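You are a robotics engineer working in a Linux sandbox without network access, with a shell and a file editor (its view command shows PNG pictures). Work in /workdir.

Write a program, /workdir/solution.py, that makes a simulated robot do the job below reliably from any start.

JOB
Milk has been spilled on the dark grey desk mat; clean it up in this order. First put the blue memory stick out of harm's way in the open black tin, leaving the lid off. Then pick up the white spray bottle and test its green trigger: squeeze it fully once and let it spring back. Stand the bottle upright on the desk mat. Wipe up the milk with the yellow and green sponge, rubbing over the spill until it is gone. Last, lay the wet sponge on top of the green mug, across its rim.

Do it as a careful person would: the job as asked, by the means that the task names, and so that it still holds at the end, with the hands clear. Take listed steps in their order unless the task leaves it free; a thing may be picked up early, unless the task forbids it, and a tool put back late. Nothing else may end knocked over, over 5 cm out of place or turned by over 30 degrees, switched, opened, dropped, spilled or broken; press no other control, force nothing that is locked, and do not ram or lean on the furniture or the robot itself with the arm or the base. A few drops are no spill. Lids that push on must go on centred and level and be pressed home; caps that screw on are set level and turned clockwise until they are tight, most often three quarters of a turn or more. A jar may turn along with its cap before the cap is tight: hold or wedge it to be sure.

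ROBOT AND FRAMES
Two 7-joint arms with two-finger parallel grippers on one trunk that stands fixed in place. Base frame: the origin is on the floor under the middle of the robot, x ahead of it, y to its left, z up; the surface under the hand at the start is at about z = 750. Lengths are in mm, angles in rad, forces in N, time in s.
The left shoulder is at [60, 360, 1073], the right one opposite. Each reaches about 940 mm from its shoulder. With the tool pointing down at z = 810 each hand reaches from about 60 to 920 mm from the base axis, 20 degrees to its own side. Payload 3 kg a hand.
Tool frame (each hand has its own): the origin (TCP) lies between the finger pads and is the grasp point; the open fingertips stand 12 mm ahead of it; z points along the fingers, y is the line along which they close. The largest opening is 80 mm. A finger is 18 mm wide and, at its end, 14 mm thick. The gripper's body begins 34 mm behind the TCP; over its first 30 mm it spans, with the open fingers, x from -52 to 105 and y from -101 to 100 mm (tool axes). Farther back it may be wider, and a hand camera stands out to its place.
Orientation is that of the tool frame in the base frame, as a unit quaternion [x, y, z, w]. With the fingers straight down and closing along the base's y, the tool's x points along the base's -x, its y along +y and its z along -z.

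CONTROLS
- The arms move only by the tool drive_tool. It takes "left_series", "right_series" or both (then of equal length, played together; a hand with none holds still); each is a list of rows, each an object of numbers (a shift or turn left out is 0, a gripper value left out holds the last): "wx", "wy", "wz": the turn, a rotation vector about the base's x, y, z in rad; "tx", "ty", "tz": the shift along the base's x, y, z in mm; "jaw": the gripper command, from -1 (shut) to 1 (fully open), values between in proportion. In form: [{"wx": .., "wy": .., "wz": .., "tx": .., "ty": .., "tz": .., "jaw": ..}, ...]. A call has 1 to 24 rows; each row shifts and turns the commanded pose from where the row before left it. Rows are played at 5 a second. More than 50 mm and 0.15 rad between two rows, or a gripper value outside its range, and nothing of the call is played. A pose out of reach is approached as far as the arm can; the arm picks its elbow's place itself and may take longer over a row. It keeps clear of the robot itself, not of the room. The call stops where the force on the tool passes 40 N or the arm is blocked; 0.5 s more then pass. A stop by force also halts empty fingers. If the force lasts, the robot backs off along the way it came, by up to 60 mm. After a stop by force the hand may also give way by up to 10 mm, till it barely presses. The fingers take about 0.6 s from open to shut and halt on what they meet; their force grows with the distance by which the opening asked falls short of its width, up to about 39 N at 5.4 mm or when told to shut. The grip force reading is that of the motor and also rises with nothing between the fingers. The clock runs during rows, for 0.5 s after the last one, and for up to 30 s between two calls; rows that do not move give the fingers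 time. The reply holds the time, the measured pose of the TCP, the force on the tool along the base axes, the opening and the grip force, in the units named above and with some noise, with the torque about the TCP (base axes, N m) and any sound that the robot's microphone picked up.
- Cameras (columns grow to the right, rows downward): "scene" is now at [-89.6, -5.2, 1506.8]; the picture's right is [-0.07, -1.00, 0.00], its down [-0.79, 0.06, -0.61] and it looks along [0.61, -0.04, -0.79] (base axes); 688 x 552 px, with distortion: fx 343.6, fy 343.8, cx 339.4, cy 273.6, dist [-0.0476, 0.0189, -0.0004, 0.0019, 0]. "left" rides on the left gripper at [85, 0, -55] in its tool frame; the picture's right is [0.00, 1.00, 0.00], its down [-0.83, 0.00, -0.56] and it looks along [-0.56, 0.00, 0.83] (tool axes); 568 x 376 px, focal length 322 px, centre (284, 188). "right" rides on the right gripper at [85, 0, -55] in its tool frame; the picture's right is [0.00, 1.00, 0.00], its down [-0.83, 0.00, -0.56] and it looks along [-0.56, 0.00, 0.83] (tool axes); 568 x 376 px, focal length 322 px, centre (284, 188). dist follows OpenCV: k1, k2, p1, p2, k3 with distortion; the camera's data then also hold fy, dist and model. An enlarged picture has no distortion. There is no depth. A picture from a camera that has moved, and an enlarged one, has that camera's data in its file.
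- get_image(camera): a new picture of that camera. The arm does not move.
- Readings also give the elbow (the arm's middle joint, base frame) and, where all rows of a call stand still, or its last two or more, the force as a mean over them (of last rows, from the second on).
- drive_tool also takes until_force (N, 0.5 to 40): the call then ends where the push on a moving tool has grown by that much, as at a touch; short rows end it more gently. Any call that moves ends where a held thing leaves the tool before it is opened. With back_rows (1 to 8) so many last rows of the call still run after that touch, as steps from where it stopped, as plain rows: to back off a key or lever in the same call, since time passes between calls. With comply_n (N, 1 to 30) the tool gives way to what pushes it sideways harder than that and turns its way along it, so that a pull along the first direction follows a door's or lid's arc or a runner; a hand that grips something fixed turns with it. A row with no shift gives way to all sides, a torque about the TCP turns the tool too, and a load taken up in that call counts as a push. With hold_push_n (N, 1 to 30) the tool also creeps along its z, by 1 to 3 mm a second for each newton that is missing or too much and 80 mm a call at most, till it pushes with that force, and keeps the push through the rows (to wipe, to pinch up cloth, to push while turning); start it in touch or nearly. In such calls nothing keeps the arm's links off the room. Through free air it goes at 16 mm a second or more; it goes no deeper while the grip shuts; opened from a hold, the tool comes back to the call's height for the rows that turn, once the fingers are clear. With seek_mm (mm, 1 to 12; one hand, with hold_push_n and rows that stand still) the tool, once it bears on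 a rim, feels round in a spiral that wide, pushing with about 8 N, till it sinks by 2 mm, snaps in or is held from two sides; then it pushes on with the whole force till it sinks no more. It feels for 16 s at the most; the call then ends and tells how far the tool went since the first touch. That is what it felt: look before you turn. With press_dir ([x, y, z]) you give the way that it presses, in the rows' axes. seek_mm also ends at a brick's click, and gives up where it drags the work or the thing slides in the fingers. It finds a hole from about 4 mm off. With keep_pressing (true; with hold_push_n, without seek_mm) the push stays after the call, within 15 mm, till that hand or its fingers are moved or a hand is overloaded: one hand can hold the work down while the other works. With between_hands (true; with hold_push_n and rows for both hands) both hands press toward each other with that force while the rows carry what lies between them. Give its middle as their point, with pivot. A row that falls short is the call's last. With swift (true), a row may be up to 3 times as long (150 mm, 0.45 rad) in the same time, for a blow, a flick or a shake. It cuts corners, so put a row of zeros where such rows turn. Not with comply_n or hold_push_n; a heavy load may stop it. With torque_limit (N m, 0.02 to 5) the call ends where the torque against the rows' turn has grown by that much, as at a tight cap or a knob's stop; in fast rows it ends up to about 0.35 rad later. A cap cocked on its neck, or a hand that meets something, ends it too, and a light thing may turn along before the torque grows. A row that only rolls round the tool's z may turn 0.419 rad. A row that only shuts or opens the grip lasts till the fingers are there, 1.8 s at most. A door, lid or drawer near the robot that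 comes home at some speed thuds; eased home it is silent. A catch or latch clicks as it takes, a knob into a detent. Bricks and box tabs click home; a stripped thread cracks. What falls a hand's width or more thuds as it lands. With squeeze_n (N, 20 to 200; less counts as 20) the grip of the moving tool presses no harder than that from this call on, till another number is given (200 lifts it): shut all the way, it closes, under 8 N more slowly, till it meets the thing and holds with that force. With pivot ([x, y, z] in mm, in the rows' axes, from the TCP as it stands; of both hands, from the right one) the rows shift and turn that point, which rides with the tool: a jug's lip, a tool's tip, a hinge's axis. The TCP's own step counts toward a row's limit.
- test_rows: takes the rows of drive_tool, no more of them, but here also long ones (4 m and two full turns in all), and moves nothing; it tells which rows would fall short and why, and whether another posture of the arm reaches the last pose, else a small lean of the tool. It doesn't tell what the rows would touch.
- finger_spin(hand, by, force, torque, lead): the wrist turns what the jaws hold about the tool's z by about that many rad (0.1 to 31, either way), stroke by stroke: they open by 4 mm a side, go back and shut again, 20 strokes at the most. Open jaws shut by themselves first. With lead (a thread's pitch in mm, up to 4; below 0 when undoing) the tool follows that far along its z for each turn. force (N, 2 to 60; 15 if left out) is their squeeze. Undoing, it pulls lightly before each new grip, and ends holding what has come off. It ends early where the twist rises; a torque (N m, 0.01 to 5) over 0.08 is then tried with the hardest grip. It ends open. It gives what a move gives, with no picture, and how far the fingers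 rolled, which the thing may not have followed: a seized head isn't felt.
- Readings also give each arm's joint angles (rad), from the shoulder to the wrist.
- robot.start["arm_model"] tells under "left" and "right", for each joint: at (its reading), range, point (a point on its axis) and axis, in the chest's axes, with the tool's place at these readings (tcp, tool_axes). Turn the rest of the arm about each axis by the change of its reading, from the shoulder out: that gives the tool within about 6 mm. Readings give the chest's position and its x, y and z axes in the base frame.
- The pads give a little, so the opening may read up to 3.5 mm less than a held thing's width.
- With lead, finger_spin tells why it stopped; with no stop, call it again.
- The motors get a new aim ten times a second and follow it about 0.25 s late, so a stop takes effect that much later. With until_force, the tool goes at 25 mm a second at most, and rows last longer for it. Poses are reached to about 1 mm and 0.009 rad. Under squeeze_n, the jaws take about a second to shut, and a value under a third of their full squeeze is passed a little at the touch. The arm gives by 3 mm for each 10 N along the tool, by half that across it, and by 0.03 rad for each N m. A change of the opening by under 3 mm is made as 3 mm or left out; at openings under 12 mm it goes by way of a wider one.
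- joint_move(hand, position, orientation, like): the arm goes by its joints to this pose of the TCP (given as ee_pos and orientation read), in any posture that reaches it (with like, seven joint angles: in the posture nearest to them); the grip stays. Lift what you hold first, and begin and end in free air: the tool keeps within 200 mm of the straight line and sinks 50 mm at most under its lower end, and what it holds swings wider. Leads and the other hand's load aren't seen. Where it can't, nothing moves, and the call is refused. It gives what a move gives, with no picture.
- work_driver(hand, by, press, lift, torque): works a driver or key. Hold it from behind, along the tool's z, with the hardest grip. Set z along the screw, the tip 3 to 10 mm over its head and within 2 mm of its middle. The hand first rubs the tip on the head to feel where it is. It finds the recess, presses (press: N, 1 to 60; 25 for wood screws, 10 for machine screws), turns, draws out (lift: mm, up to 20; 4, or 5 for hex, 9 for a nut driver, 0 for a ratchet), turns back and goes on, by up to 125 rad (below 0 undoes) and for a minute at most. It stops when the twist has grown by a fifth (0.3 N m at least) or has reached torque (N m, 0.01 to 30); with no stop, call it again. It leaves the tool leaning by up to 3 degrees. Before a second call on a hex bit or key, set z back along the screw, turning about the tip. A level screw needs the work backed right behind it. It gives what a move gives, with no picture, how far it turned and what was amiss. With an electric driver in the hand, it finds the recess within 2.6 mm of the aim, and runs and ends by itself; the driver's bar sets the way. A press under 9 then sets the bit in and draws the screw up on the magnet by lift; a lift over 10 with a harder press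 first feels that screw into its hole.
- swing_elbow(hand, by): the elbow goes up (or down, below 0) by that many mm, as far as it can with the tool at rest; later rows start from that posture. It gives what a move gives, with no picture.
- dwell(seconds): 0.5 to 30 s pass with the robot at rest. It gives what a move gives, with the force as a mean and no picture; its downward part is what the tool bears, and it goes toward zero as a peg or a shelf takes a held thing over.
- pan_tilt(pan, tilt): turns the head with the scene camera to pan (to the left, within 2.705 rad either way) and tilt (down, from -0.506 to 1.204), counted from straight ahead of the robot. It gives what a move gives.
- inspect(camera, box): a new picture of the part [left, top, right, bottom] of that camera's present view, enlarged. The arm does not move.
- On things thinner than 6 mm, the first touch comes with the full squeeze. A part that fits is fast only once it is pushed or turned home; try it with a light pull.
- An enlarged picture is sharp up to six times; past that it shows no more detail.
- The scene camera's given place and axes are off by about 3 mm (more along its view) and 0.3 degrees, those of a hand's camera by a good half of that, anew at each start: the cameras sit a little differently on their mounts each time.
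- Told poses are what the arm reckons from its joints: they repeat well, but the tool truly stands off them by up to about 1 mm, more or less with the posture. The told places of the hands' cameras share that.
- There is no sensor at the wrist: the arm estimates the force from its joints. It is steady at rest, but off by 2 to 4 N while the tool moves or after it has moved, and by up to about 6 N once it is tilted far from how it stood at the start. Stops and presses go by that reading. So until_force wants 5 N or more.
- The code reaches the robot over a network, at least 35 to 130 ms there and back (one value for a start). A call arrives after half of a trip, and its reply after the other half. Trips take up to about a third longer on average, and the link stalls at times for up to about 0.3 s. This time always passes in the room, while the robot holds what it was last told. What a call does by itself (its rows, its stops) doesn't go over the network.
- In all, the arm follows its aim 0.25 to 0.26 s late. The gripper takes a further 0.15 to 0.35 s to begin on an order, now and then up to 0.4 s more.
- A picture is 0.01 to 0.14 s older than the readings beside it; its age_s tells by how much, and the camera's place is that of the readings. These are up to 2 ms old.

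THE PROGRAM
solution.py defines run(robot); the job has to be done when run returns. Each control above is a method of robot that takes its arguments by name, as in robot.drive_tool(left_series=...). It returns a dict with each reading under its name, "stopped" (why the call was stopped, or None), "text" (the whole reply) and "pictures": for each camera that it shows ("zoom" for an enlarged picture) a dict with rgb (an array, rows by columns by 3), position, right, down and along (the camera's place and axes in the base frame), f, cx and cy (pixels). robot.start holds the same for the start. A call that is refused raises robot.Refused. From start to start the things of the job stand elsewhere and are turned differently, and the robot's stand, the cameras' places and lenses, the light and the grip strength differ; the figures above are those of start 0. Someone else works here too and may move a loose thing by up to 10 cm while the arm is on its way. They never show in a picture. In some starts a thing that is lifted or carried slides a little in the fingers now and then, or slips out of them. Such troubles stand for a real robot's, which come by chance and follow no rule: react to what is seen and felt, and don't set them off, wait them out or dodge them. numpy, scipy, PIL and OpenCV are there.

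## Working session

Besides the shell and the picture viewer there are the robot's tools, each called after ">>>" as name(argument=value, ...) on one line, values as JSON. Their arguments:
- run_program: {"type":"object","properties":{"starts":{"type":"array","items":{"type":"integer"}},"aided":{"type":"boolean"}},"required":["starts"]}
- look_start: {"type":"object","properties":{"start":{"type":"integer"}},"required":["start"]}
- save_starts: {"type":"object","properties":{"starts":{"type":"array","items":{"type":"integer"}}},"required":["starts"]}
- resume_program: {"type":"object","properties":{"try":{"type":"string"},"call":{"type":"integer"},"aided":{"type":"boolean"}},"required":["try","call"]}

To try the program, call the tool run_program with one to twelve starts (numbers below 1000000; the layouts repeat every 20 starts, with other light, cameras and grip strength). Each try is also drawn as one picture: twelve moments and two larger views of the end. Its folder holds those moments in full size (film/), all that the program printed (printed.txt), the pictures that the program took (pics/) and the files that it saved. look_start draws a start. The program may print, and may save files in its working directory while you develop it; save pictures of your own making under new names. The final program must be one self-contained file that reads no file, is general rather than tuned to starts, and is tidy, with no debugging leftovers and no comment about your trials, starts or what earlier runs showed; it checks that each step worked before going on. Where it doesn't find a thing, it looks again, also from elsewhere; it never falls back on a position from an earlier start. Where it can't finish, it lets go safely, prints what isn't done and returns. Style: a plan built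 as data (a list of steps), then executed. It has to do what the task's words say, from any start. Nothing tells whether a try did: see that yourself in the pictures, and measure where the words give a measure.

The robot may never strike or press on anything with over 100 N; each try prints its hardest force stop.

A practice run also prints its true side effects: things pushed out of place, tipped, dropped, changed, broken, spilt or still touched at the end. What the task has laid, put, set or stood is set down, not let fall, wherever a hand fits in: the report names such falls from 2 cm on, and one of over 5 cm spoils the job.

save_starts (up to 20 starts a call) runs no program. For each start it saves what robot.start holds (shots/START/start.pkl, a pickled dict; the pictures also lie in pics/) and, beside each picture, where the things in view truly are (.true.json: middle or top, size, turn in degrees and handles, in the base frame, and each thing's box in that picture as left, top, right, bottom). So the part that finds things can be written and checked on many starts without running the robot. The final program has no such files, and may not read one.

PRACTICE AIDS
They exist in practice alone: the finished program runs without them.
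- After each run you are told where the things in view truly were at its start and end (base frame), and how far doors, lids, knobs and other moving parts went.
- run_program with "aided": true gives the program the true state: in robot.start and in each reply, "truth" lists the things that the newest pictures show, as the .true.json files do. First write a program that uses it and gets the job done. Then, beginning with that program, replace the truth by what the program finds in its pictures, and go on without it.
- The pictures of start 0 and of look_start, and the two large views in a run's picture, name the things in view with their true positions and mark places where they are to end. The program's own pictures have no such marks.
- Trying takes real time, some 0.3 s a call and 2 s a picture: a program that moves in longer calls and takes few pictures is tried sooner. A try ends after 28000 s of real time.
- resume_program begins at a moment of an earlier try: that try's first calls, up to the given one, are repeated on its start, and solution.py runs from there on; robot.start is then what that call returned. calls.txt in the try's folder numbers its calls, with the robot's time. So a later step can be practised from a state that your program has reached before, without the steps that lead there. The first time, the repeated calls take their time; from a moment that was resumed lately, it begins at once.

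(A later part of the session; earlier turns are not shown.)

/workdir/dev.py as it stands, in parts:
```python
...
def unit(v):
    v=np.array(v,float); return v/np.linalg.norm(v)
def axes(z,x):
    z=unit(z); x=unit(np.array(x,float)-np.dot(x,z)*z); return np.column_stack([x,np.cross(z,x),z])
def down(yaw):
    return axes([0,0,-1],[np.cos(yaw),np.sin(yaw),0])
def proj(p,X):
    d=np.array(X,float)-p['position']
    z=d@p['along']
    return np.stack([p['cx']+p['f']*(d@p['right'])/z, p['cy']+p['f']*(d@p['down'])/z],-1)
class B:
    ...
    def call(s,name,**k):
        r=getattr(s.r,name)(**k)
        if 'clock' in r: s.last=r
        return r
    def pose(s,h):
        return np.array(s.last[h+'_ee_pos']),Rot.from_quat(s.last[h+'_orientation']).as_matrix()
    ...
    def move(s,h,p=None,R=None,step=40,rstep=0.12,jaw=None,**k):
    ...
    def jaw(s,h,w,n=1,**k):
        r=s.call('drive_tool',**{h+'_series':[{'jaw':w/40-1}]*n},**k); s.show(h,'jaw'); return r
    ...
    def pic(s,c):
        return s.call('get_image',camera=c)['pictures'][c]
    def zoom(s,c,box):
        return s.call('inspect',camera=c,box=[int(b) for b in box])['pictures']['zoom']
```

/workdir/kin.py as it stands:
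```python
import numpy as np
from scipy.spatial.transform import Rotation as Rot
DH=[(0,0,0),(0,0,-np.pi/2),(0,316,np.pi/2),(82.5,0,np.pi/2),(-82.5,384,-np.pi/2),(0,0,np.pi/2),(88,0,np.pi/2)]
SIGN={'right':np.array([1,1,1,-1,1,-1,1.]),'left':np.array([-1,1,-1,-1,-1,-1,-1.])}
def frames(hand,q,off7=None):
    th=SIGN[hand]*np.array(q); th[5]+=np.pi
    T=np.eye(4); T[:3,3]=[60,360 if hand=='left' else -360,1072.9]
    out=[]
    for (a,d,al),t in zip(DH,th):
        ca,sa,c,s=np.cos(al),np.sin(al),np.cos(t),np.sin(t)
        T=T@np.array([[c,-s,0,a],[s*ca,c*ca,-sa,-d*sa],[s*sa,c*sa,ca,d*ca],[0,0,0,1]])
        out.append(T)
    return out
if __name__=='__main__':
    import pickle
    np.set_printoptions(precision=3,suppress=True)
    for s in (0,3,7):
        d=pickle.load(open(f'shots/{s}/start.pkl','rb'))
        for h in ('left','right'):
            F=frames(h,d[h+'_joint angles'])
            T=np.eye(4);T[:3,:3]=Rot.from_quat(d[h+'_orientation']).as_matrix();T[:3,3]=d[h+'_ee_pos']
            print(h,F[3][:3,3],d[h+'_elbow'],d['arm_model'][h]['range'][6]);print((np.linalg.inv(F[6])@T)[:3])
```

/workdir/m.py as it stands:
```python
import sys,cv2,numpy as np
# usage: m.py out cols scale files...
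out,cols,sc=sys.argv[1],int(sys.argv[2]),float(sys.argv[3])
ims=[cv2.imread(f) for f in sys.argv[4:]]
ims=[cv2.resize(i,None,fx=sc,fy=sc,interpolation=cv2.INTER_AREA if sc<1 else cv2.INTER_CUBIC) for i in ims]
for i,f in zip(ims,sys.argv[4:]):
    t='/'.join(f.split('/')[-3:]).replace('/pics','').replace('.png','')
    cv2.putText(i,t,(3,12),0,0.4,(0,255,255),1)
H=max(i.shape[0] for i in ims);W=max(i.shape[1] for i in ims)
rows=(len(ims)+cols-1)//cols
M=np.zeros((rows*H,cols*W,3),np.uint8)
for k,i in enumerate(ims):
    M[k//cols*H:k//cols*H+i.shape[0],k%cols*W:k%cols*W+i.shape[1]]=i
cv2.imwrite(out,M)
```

View /workdir/viz/a.png

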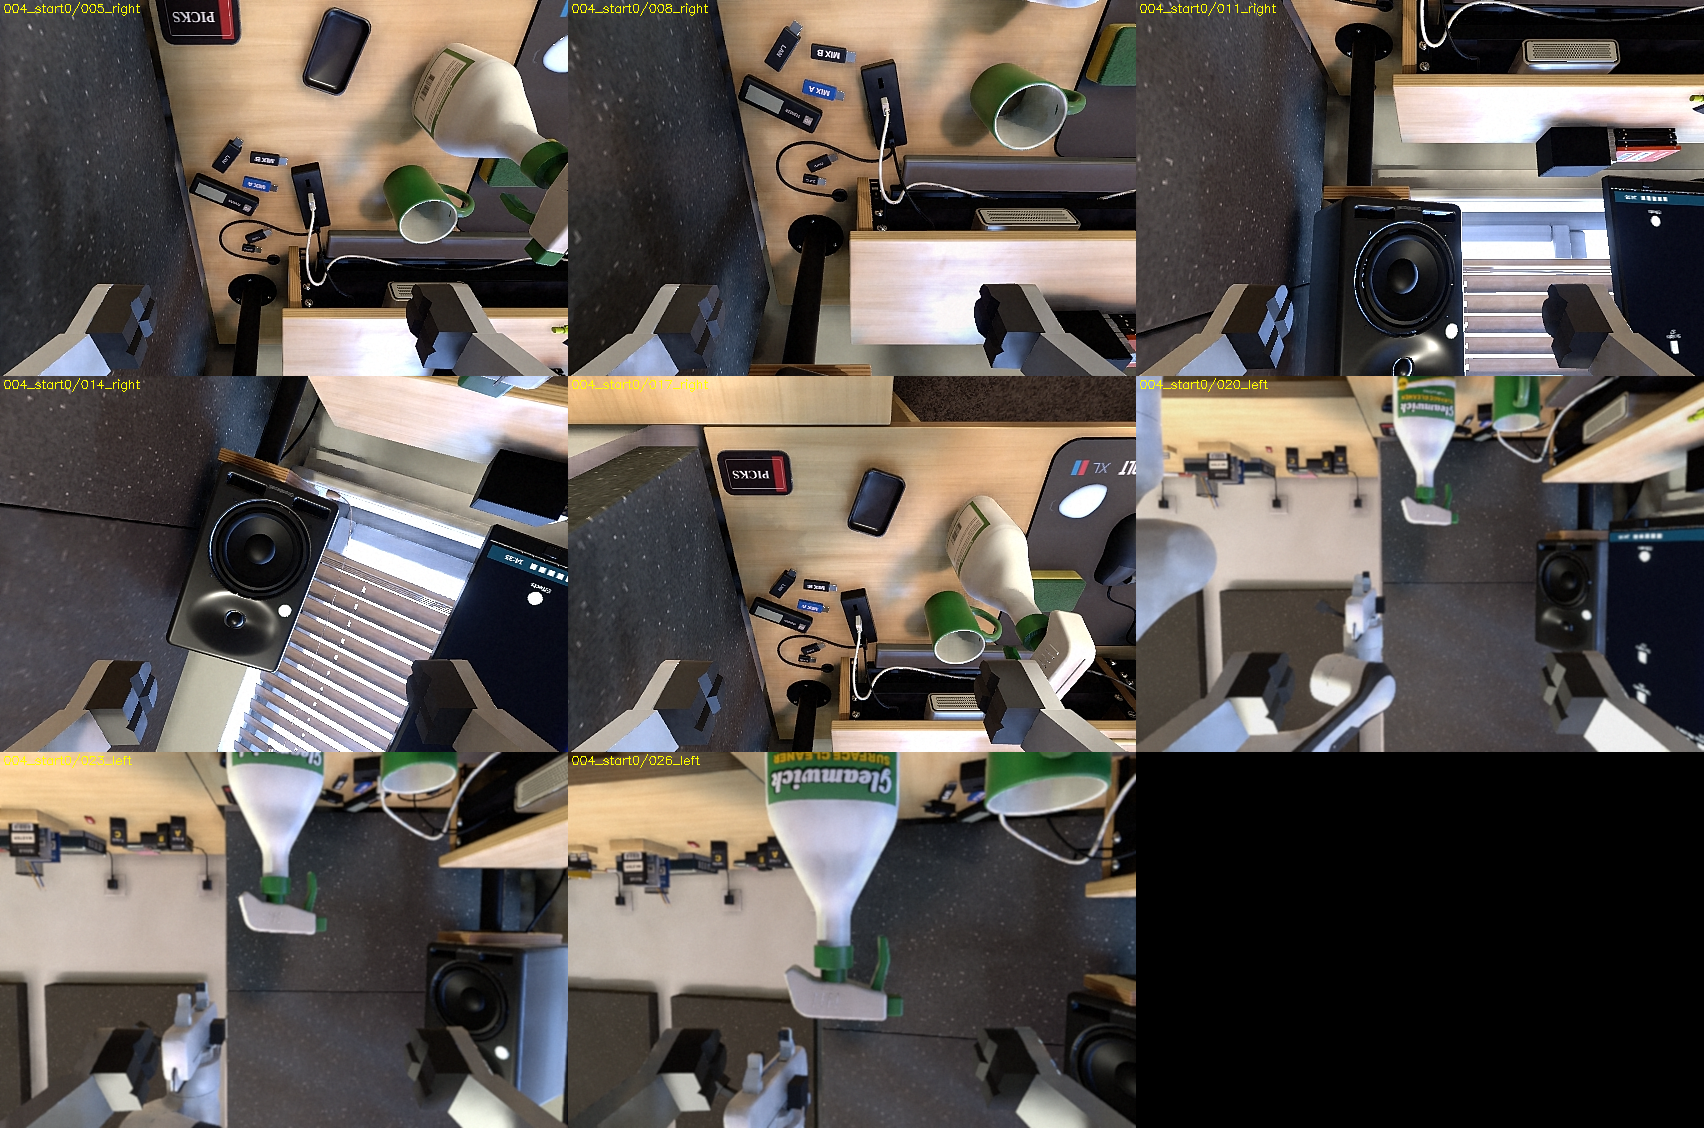

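View /workdir/viz/b.png

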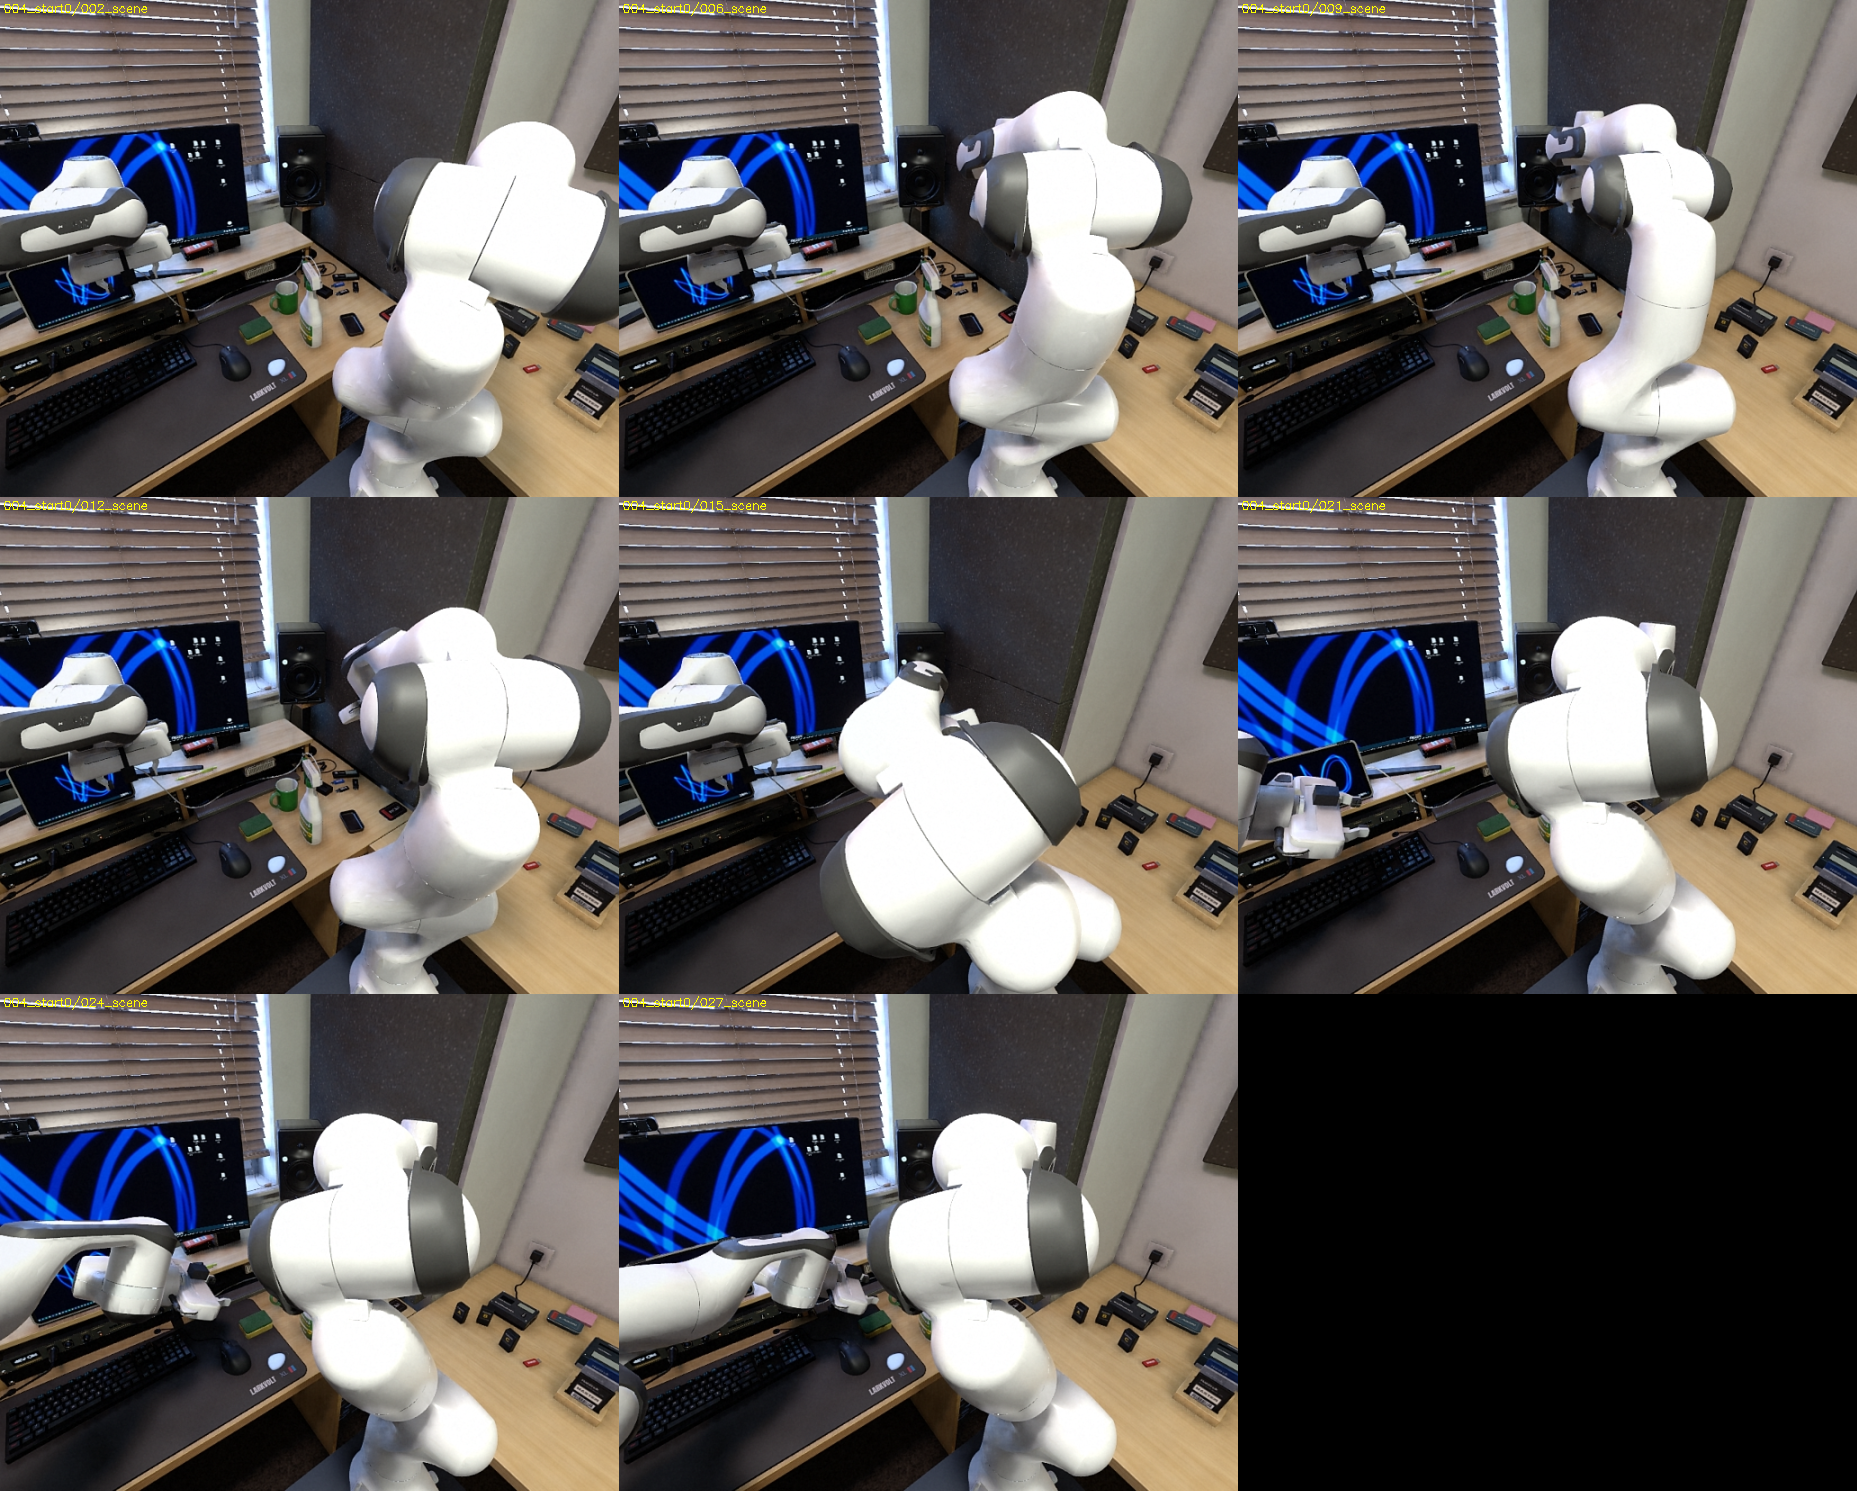

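```bash
cd /workdir; cat > geo.py <<'E'
import json,numpy as np,cv2
from dev import *
def load(f):
    p=json.load(open(f.replace('.png','')+'.json'))
    for k in ('position','right','down','along'): p[k]=np.array(p[k])
    p['rgb']=cv2.imread(f.replace('.png','')+'.png')[...,::-1].copy()
    return p
def ray(p,u,v):
    return unit(p['along']+p['right']*(u-p['cx'])/p['f']+p['down']*(v-p['cy'])/p['f'])
def onz(p,u,v,z):
    d=ray(p,u,v); return p['position']+d*(z-p['position'][2])/d[2]
def tri(*obs):
    A=np.zeros((3,3));b=np.zeros(3)
    for p,u,v in obs:
        d=ray(p,u,v);M=np.eye(3)-np.outer(d,d);A+=M;b+=M@p['position']
    X=np.linalg.solve(A,b)
    return X,[np.round(proj(p,X)-(u,v),1) for p,u,v in obs]
def rect(p,o,ex,ey,w,h,s):
    """orthographic picture of the plane o+a*ex+b*ey, a in w, b in h; s px per mm; b upward"""
    a,b=np.meshgrid(np.arange(w[0],w[1],1/s),np.arange(h[1],h[0],-1/s))
    X=np.array(o)+a[...,None]*np.array(ex)+b[...,None]*np.array(ey)
    uv=proj(p,X).astype(np.float32)
    return cv2.remap(p['rgb'],uv[...,0],uv[...,1],cv2.INTER_CUBIC)
def grid(im,w,h,s,step):
    im=im.copy()
    for a in range(int(np.ceil(w[0]/step))*step,w[1],step):
        x=int((a-w[0])*s); o=im.copy(); cv2.line(o,(x,0),(x,im.shape[0]),(255,255,0),1); im=cv2.addWeighted(o,.35,im,.65,0); cv2.putText(im,str(a),(x+1,10),0,.35,(255,0,0),1)
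    for b in range(int(np.ceil(h[0]/step))*step,h[1],step):
        y=int((h[1]-b)*s); o=im.copy(); cv2.line(o,(0,y),(im.shape[1],y),(255,255,0),1); im=cv2.addWeighted(o,.35,im,.65,0); cv2.putText(im,str(b),(1,y-1),0,.35,(255,0,0),1)
    return im
def save(f,im): cv2.imwrite(f,im[...,::-1])
E
cat > t1.py <<'E'
from geo import *
P={n:load(f'runs/004_start0/pics/{n}') for n in ('005_right','008_right','011_right','014_right','017_right','020_left','023_left','026_left')}
P0=load('shots/0/pics/000_right')
print('speaker plate R',tri((P['011_right'],1409-1136,187),(P['014_right'],292,473-376),(P['008_right'],871-568,366)))
print('speaker plate L',tri((P['011_right'],1323-1136,186),(P['014_right'],223,449-376)))
print('shelf corner front',tri((P['005_right'],283,308),(P['008_right'],850-568,231),(P['011_right'],1393-1136,75),(P['017_right'],831-568,720-376)))
print('monitor corner',tri((P['011_right'],1602-1136,176),(P['014_right'],492,524-376)))
print('speaker topright',tri((P['020_left'],1536-1136,647-376),(P['014_right'],167,640-376)))
print('panel corner',tri((P['017_right'],712-568,458-376),(P0,221,211)))
print('panel corner2',tri((P['017_right'],678-568,458-376),(P0,163,211)))
print('cord top',tri((P['005_right'],316,284),(P['008_right'],893-568,203),(P['017_right'],862-568,699-376)))
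for n,u,v in (('017_right',706-568,428-376),('005_right',218,342)): print('desk edge',onz(P[n],u,v,750))
w=(-900,-200);h=(300,900)
ims=[grid(rect(P[n],[0,0,750],[0,1,0],[1,0,0],w,h,1.2),w,h,1.2,50) for n in ('017_right','008_right')]
save('viz/a.png',np.hstack(ims))
a=np.radians(-13)
w=(-70,70);h=(100,280)
save('viz/b.png',grid(rect(P['026_left'],[493,-474,750],[np.cos(a),np.sin(a),0],[0,0,1],w,h,5),w,h,5,10))
E
python3 t1.py
```

```text
speaker plate R (array([ 827.393, -662.544, 1028.268]), [array([1.1, 0.3]), array([-0.6, -1.4]), array([-0.3,  1.4])])
speaker plate L (array([ 833.691, -781.642, 1026.312]), [array([0.1, 0.6]), array([ 0. , -0.6])])
shelf corner front (array([ 773.794, -682.982,  895.15 ]), [array([-0.8, -0.4]), array([-0.2, -0.1]), array([0.5, 0.6]), array([ 0.5, -0. ])])
monitor corner (array([ 792.526, -421.841, 1020.182]), [array([-0. ,  0.1]), array([ 0. , -0.1])])
speaker topright (array([ 787.33 , -741.311, 1318.22 ]), [array([ 0.8, -1.6]), array([-1.6,  2.9])])
panel corner (array([ 397.127, -848.31 ,  733.328]), [array([-1.9,  0.9]), array([ 1.7, -1. ])])
panel corner2 (array([ 406.717, -925.282,  712.061]), [array([-13.5,   3.1]), array([12.3, -4.7])])
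cord top (array([ 746.956, -632.379,  874.691]), [array([0.6, 0.2]), array([-1.2, -0.2]), array([0.4, 0. ])])
desk edge [ 353.205 -836.599  750.   ]
desk edge [1112.205 -840.165  750.   ]
```

View /workdir/viz/a.png

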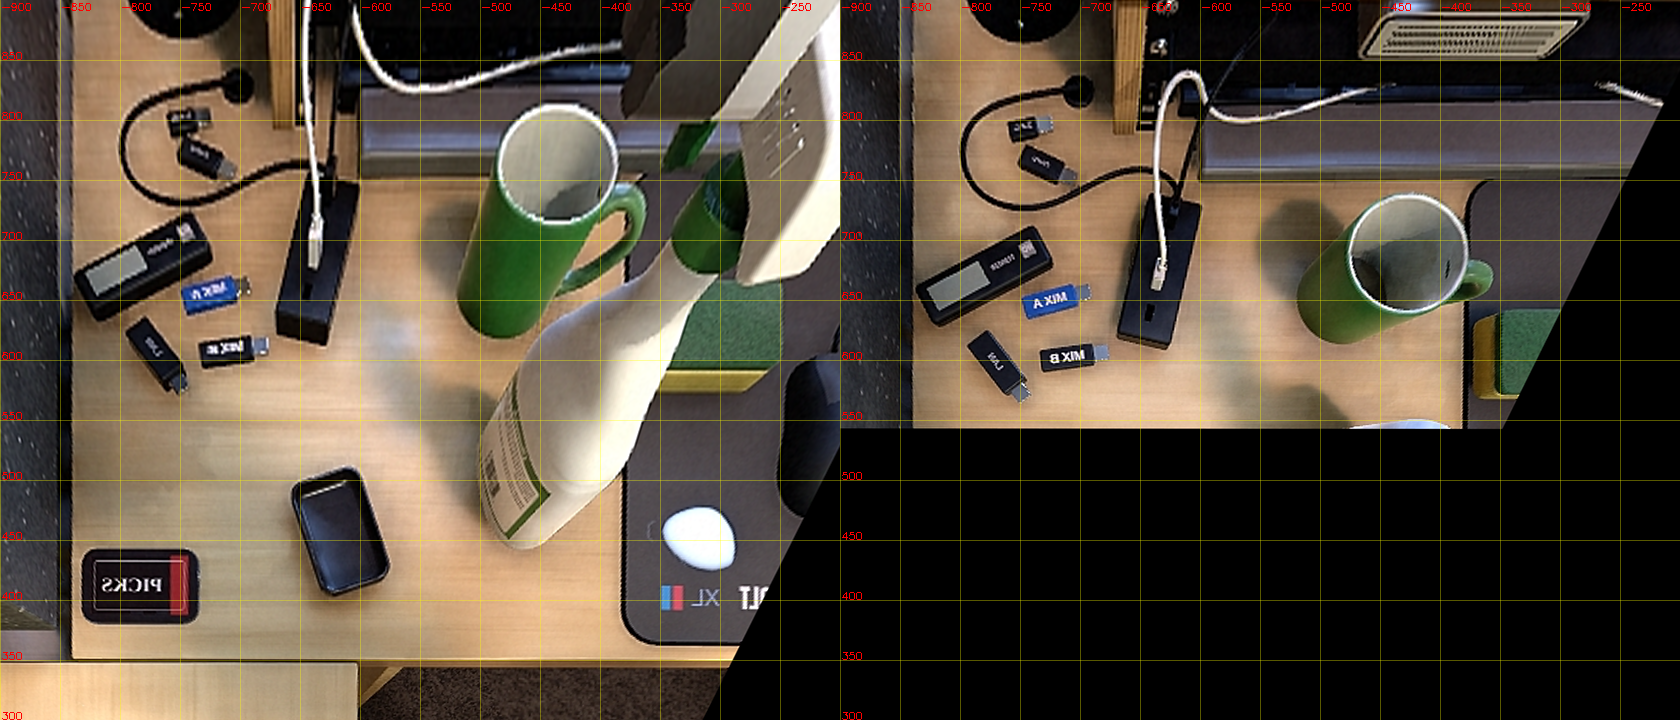

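View /workdir/viz/b.png

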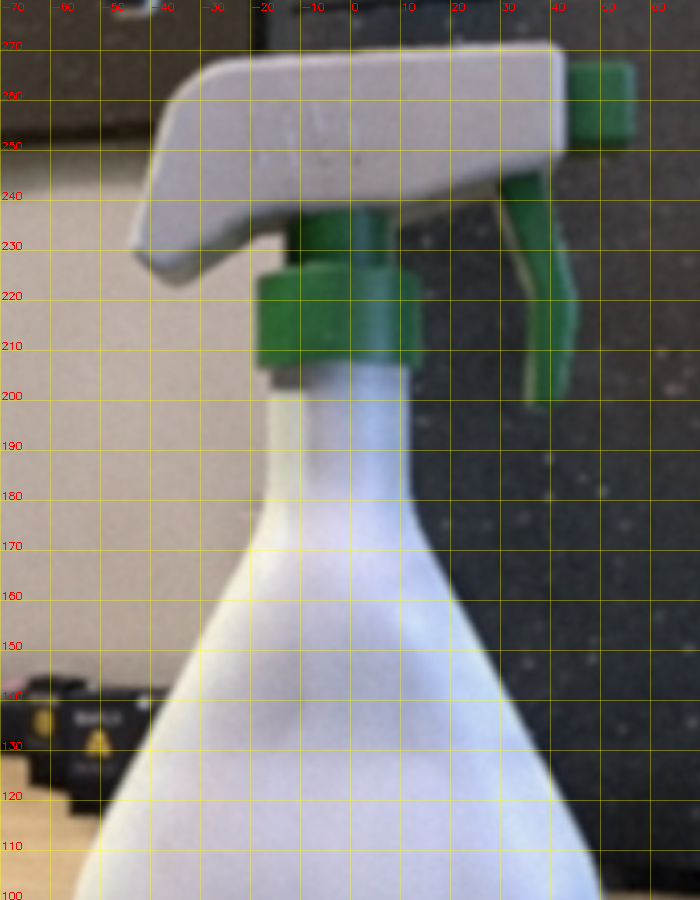

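```bash
cd /workdir; cat > t2.py <<'E'
from kin import *
from dev import *
import re,ast
TOOL=np.diag([-1.,-1,1,1]);TOOL[2,3]=207
def step(h,q,p,R,W,wr):
    for i in range(3):
        F=frames(h,q);T=F[6]@TOOL
        e=np.r_[p-T[:3,3],wr*Rot.from_matrix(R@T[:3,:3].T).as_rotvec()]
        J=np.array([np.r_[np.cross(f[:3,2],T[:3,3]-f[:3,3]),wr*f[:3,2]]*s for f,s in zip(F,SIGN[h])]).T
        q=q+W*(np.linalg.pinv(J*W)@e)
    return q
L=[l for l in open('runs/004_start0/printed.txt') if l.startswith('move')]
prev={'right':np.array([-1.016, -0.368, -0.225, 2.515, -0.096, 0.99, -1.173]),'left':np.array([0.529, 0.387, 0.131, 1.471, -0.052, 1.286, 0.665])}
for l in L:
    h=l.split()[1]
    q1=np.array(ast.literal_eval(re.search(r' q (\[.*?\])',l).group(1)))
    q=prev[h].copy();T0=frames(h,q)[6]@TOOL;T1=frames(h,q1)[6]@TOOL
    w=Rot.from_matrix(T1[:3,:3]@T0[:3,:3].T).as_rotvec()
    for t in np.linspace(0,1,40)[1:]:
        q=step(h,q,T0[:3,3]*(1-t)+T1[:3,3]*t,Rot.from_rotvec(w*t).as_matrix()@T0[:3,:3],np.ones(7),300)
    print(h,q1,q-q1); prev[h]=q1
E
python3 t2.py
```

```text
right [-0.941 -0.531 -0.103  2.44  -0.058  1.23  -1.009] [-0.013  0.001  0.011  0.     0.006 -0.    -0.006]
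right [-0.773 -0.168  0.08   2.103  0.012  1.206 -0.696] [-0.035 -0.001  0.033 -0.     0.006  0.    -0.005]
right [-0.667  0.218  0.147  1.634 -0.035  1.295 -0.513] [-0.015  0.001  0.017 -0.    -0.004  0.     0.002]
right [-0.665 -0.321  0.035  2.452  0.977  0.545 -1.377] [ 0.07  -0.001 -0.065  0.003 -0.027 -0.017  0.016]
right [-1.145 -0.737  1.002  2.543  2.587  0.056 -2.325] [ 0.015  0.021 -0.027 -0.011  0.062 -0.012 -0.088]
right [-1.524 -0.586  0.621  2.374  0.346  1.279 -1.093] [ 1.917  0.844 -1.993 -0.547  3.064 -2.551 -3.105]
left [ 0.44  -0.148  0.089  2.351  1.372  0.864 -1.983] [ 0.011  0.    -0.01   0.    -0.001 -0.001  0.   ]
left [ 0.616  0.332  0.253  1.888  1.447  0.552 -1.916] [ 0.012 -0.001 -0.014 -0.     0.004  0.003 -0.001]
left [ 0.679  0.771  0.234  1.391  1.211  0.691 -1.847] [ 0.01  -0.001 -0.015 -0.001  0.01   0.006 -0.002]
```

```bash
cd /workdir; cat > solution.py <<'E'
import sys,os
sys.path.insert(0,'/workdir')
from dev import *
import json
def run(robot):
    b=B(robot)
    b.call('pan_tilt',pan=-0.2,tilt=0.6)
    Q={}
    def shot(c):
        p=b.pic(c); Q[len(Q)]=(c,p,b.last['right_joint angles'],b.last['left_joint angles'])
    def zoomtcp(c,h,w,off=0):
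        p=b.pic(c) if c not in Q else Q[c]
        X,R=b.pose(h); u,v=proj(p,X-off*R[:,2])
        z=b.zoom(c,[u-w,v-w*.66,u+w,v+w*.66]);Q[len(Q)]=(c,z,b.last['right_joint angles'],b.last['left_joint angles'])
    b.move('left',[400,250,1100])
    b.move('right',[300,-600,1130]); b.move('right',[450,-250,1100])
    b.move('right',[450,-250,950])
    b.move('left',[450,100,950],axes([0,-1,-.5],[0,0,-1]))
    shot('left'); shot('scene')
    b.jaw('right',20)
    b.move('left',[450,-50,920],axes([0,-1,-.67],[0,0,-1]))
    shot('left'); zoomtcp('left','right',80,20)
    b.move('right',None,down(np.pi/2+.01))
    shot('left'); zoomtcp('left','right',80,20); shot('scene'); shot('right')
    b.jaw('right',0); shot('right')
    b.move('right',None,down(np.pi))
    b.move('right',None,down(np.pi*1.5))
    shot('left'); zoomtcp('left','right',80,20)
    pickle.dump(Q,open('Q.pkl','wb'))
E
```

```text
(no output)
```

>>> run_program(starts=[0], aided=true)

```text
start 0: the program ran to its end; ended at 30 s after 26 calls; force stops 0; side effects: desk sponge was laid on the spill, not wiped over it; picture: runs/005_start0/film.png
truly, at the start (base frame, mm): memory stick middle [648.0, -717.0, 754.0], turned 165.0 degrees; tin middle [450.0, -616.0, 758.0], turned -18.0 degrees; spray bottle middle [493.0, -474.0, 885.0], turned 167.0 degrees; spray bottle trigger middle [529.0, -482.0, 975.0], turned to -0.0 degrees (shut 0.0, open 20.0); desk mat middle [554.0, 64.0, 752.0], turned -90.0 degrees; sponge middle [600.0, -330.0, 770.0]; mug middle [648.0, -465.0, 797.0], turned 97.0 degrees; tablet middle [835.0, 95.0, 1000.0], turned -90.0 degrees; curved monitor middle [881.0, 104.0, 1142.0], turned -90.0 degrees; battery pack middle [240.0, -920.0, 785.0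], turned 173.0 degrees; number pad one key middle [615.0, -48.0, 777.0], slid to -0.0 (shut 0.0, open 4.0); right arrow key middle [594.0, -26.0, 777.0], slid to -0.0 (shut 0.0, open 4.0); number pad zero key middle [597.0, -59.0, 777.0], slid to -0.0 (shut 0.0, open 4.0); number pad two key middle [617.0, -67.0, 777.0], slid to -0.0 (shut 0.0, open 4.0); number pad four key middle [634.0, -46.0, 777.0], slid to -0.0 (shut 0.0, open 4.0); down arrow key middle [592.0, -7.0, 777.0], slid to -0.0 (shut 0.0, open 4.0)
truly, at the end (base frame, mm): memory stick middle [648.0, -717.0, 754.0], turned 165.0 degrees; tin middle [450.0, -616.0, 758.0], turned -18.0 degrees; spray bottle middle [493.0, -474.0, 885.0], turned 167.0 degrees; spray bottle trigger middle [529.0, -482.0, 975.0], turned to -0.0 degrees (shut 0.0, open 20.0); desk mat middle [554.0, 64.0, 752.0], turned -90.0 degrees; sponge middle [600.0, -330.0, 770.0]; mug middle [648.0, -465.0, 797.0], turned 97.0 degrees; computer mouse middle [526.0, -217.0, 774.0], turned -88.0 degrees; right arrow key middle [594.0, -26.0, 777.0], slid to -0.0 (shut 0.0, open 4.0); mouse wheel middle [562.0, -221.0, 782.0], turned to -0.0 degrees (shut 0.0, open 360.0); number pad zero key middle [597.0, -59.0, 777.0], slid to -0.0 (shut 0.0, open 4.0); right mouse button middle [562.0, -235.0, 779.0], slid to -0.0 (shut 0.0, open 1.0); down arrow key middle [592.0, -7.0, 777.0], slid to -0.0 (shut 0.0, open 4.0); left mouse button middle [561.0, -207.0, 781.0], slid to -0.0 (shut 0.0, open 1.0); left arrow key middle [590.0, 12.0, 777.0], slid to -0.0 (shut 0.0, open 4.0); number pad full stop key middle [600.0, -88.0, 777.0], slid to -0.0 (shut 0.0, open 4.0)
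truly, parts that move: spray bottle trigger turns from 0 (shut) to 20 (open) degrees: -0 at the start, -0 to -0 on the way, -0 at the end; number pad one key slides from 0 (shut) to 4 (open) mm: -0 at the start, -0 to -0 on the way, -0 at the end; right arrow key slides from 0 (shut) to 4 (open) mm: -0 at the start, -0 to -0 on the way, -0 at the end; number pad zero key slides from 0 (shut) to 4 (open) mm: -0 at the start, -0 to -0 on the way, -0 at the end; number pad two key slides from 0 (shut) to 4 (open) mm: -0 at the start, -0 to -0 on the way, -0 at the end; number pad four key slides from 0 (shut) to 4 (open) mm: -0 at the start, -0 to -0 on the way, -0 at the end; down arrow key slides from 0 (shut) to 4 (open) mm: -0 at the start, -0 to -0 on the way, -0 at the end; system key slides from 0 (shut) to 4 (open) mm: -0 at the start, -0 to -0 on the way, -0 at the end
move left t 4.4 [400.2, 249.6, 1099.6] [0.0, 1.0, 0.0, 0.0] F [0.5, -0.7, 0.2] T [-0.03, 0.03, -0.01] w 80.0 0.1 q [0.346, -0.62, -0.028, 2.587, -0.019, 1.176, 0.33] el [-48.9, 402.1, 1377.8] None
move right t 6.2 [299.7, -599.5, 1130.0] [0.001, 1.0, -0.002, -0.001] F [0.0, -2.6, 0.1] T [0.23, -0.17, 0.01] w 80.0 0.0 q [-0.857, -0.703, 0.061, 2.562, 0.038, 1.281, -0.82] el [-28.9, -250.0, 1366.9] None
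move right t 8.9 [449.8, -249.6, 1099.3] [0.0, 1.0, -0.001, -0.001] F [-0.6, -1.3, -1.8] T [0.07, -0.1, 0.14] w 80.0 0.0 q [-0.581, -0.641, 0.744, 2.44, 0.44, 1.237, -0.099] el [-26.0, -235.9, 1362.9] None
move right t 10.2 [449.3, -249.9, 950.9] [0.0, 1.0, 0.0, -0.001] F [-1.4, -1.7, 1.3] T [0.31, -0.12, 0.08] w 80.0 0.1 q [-0.656, -0.389, 0.974, 2.656, 0.468, 0.771, -0.07] el [41.0, -259.0, 1383.0] None
move left t 14.8 [450.0, 101.4, 949.9] [0.6, 0.603, -0.372, 0.371] F [1.0, 5.2, 0.1] T [-0.1, 0.12, -0.01] w 80.0 0.0 q [1.854, -1.065, -1.634, 2.724, 0.243, 0.169, -1.728] el [217.1, 605.0, 1222.0] None
jaw right t 16.5 [449.6, -250.3, 950.9] [0.0, 1.0, 0.0, 0.0] F [0.3, -1.1, -0.3] T [0.21, 0.04, -0.01] w 20.3 0.0 q [-0.656, -0.391, 0.972, 2.658, 0.469, 0.768, -0.07] el [39.9, -258.9, 1382.9] None
move left t 17.9 [449.9, -49.1, 919.4] [0.624, 0.623, -0.333, 0.334] F [0.5, 3.7, -0.2] T [-0.13, 0.16, 0.09] w 80.0 0.0 q [2.496, -0.988, -1.798, 2.489, 0.309, -0.115, -1.581] el [327.1, 461.1, 1232.0] None
move right t 21.5 [449.8, -250.4, 951.1] [0.705, 0.709, -0.002, 0.001] F [0.2, -1.0, 0.0] T [0.21, 0.05, 0.07] w 20.3 0.1 q [-0.909, -0.614, 1.229, 2.625, 0.754, 0.909, 1.288] el [23.2, -185.8, 1346.9] None
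jaw right t 23.0 [449.6, -250.2, 951.0] [0.703, 0.711, -0.002, 0.001] F [0.0, -0.6, -0.3] T [0.19, 0.03, 0.05] w 0.0 27.3 q [-0.909, -0.614, 1.227, 2.627, 0.754, 0.908, 1.285] el [23.0, -187.1, 1347.0] None
move right t 26.3 [450.1, -250.2, 950.8] [0.0, 1.0, 0.002, -0.003] F [0.7, -1.9, 0.4] T [0.23, 0.09, 0.07] w 0.0 27.8 q [-0.653, -0.382, 0.965, 2.655, 0.463, 0.773, -0.066] el [41.9, -261.0, 1384.0] None
move right t 29.6 [449.7, -249.8, 951.3] [-0.707, 0.707, 0.001, 0.002] F [-0.9, -1.1, 0.3] T [0.21, -0.1, 0.08] w 0.0 27.4 q [-0.38, -0.295, 0.682, 2.672, 0.288, 0.721, -1.506] el [51.0, -300.2, 1393.9] None
```

```bash
cd /workdir; cat > t3.py <<'E'
from kin import *
from geo import *
TOOL=np.diag([-1.,-1,1,1]);TOOL[2,3]=207
S={2:[(0,0,-100,57),(0,0,-60,57),(82,52,0,58),(82,20,0,58),(40,30,-25,58)],
3:[(0,0,20,58),(0,0,55,58),(-82,95,0,58),(-82,60,0,58),(-40,30,30,58)],
4:[(0,0,-250,56),(0,0,-215,56),(0,35,-180,50),(0,68,-150,40),(14,92,-118,30),(-14,92,-118,30),(14,98,-85,28),(-14,98,-85,28),(14,100,-50,30),(-14,100,-50,30),(0,85,0,50),(0,45,0,50)],
5:[(0,0,0,50),(45,0,5,50),(88,-10,0,48),(88,40,0,48)]}
ST=[(0,0,-128,47),(0,-55,-122,32),(0,55,-122,32)]+[(0,y,z,32) for y in (-72,-36,0,36,72) for z in (-62,-95)]+[(85,0,-55,24),(55,0,-90,20)]
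Q=pickle.load(open('runs/005_start0/Q.pkl','rb'))
ims=[]
for k in (0,1,2,4,6,9):
    c,p,qr,ql=Q[k]
    im=p['rgb'].copy()
    for h,q in (('right',qr),('left',ql)):
        if c==h: continue
        F=frames(h,q)
        for T,sp in [(F[i],S[i]) for i in S]+[(F[6]@TOOL,ST)]:
            for s in sp:
                X=T[:3,:3]@s[:3]+T[:3,3]; z=(X-p['position'])@p['along']
                if z<60: continue
                u,v=proj(p,X)
                cv2.circle(im,(int(u),int(v)),int(s[3]*p['f']/z),(255,0,0),1)
    save(f'viz/o{k}.png',im)
ims=[]
for k in (3,5,10):
    c,p,qr,ql=Q[k]
    T=frames('right',qr)[6]@TOOL
    w=(-110,110);h=(-30,130)
    ex=T[:3,0] if k==3 else T[:3,1]
    ims.append(grid(rect(p,T[:3,3],ex,-T[:3,2],w,h,4),w,h,4,10))
save('viz/b.png',np.hstack(ims[:2]))
E
python3 t3.py; python3 m.py viz/a.png 3 1 viz/o{0,1,2,4,6,9}.png
```

```text
(no output)
```

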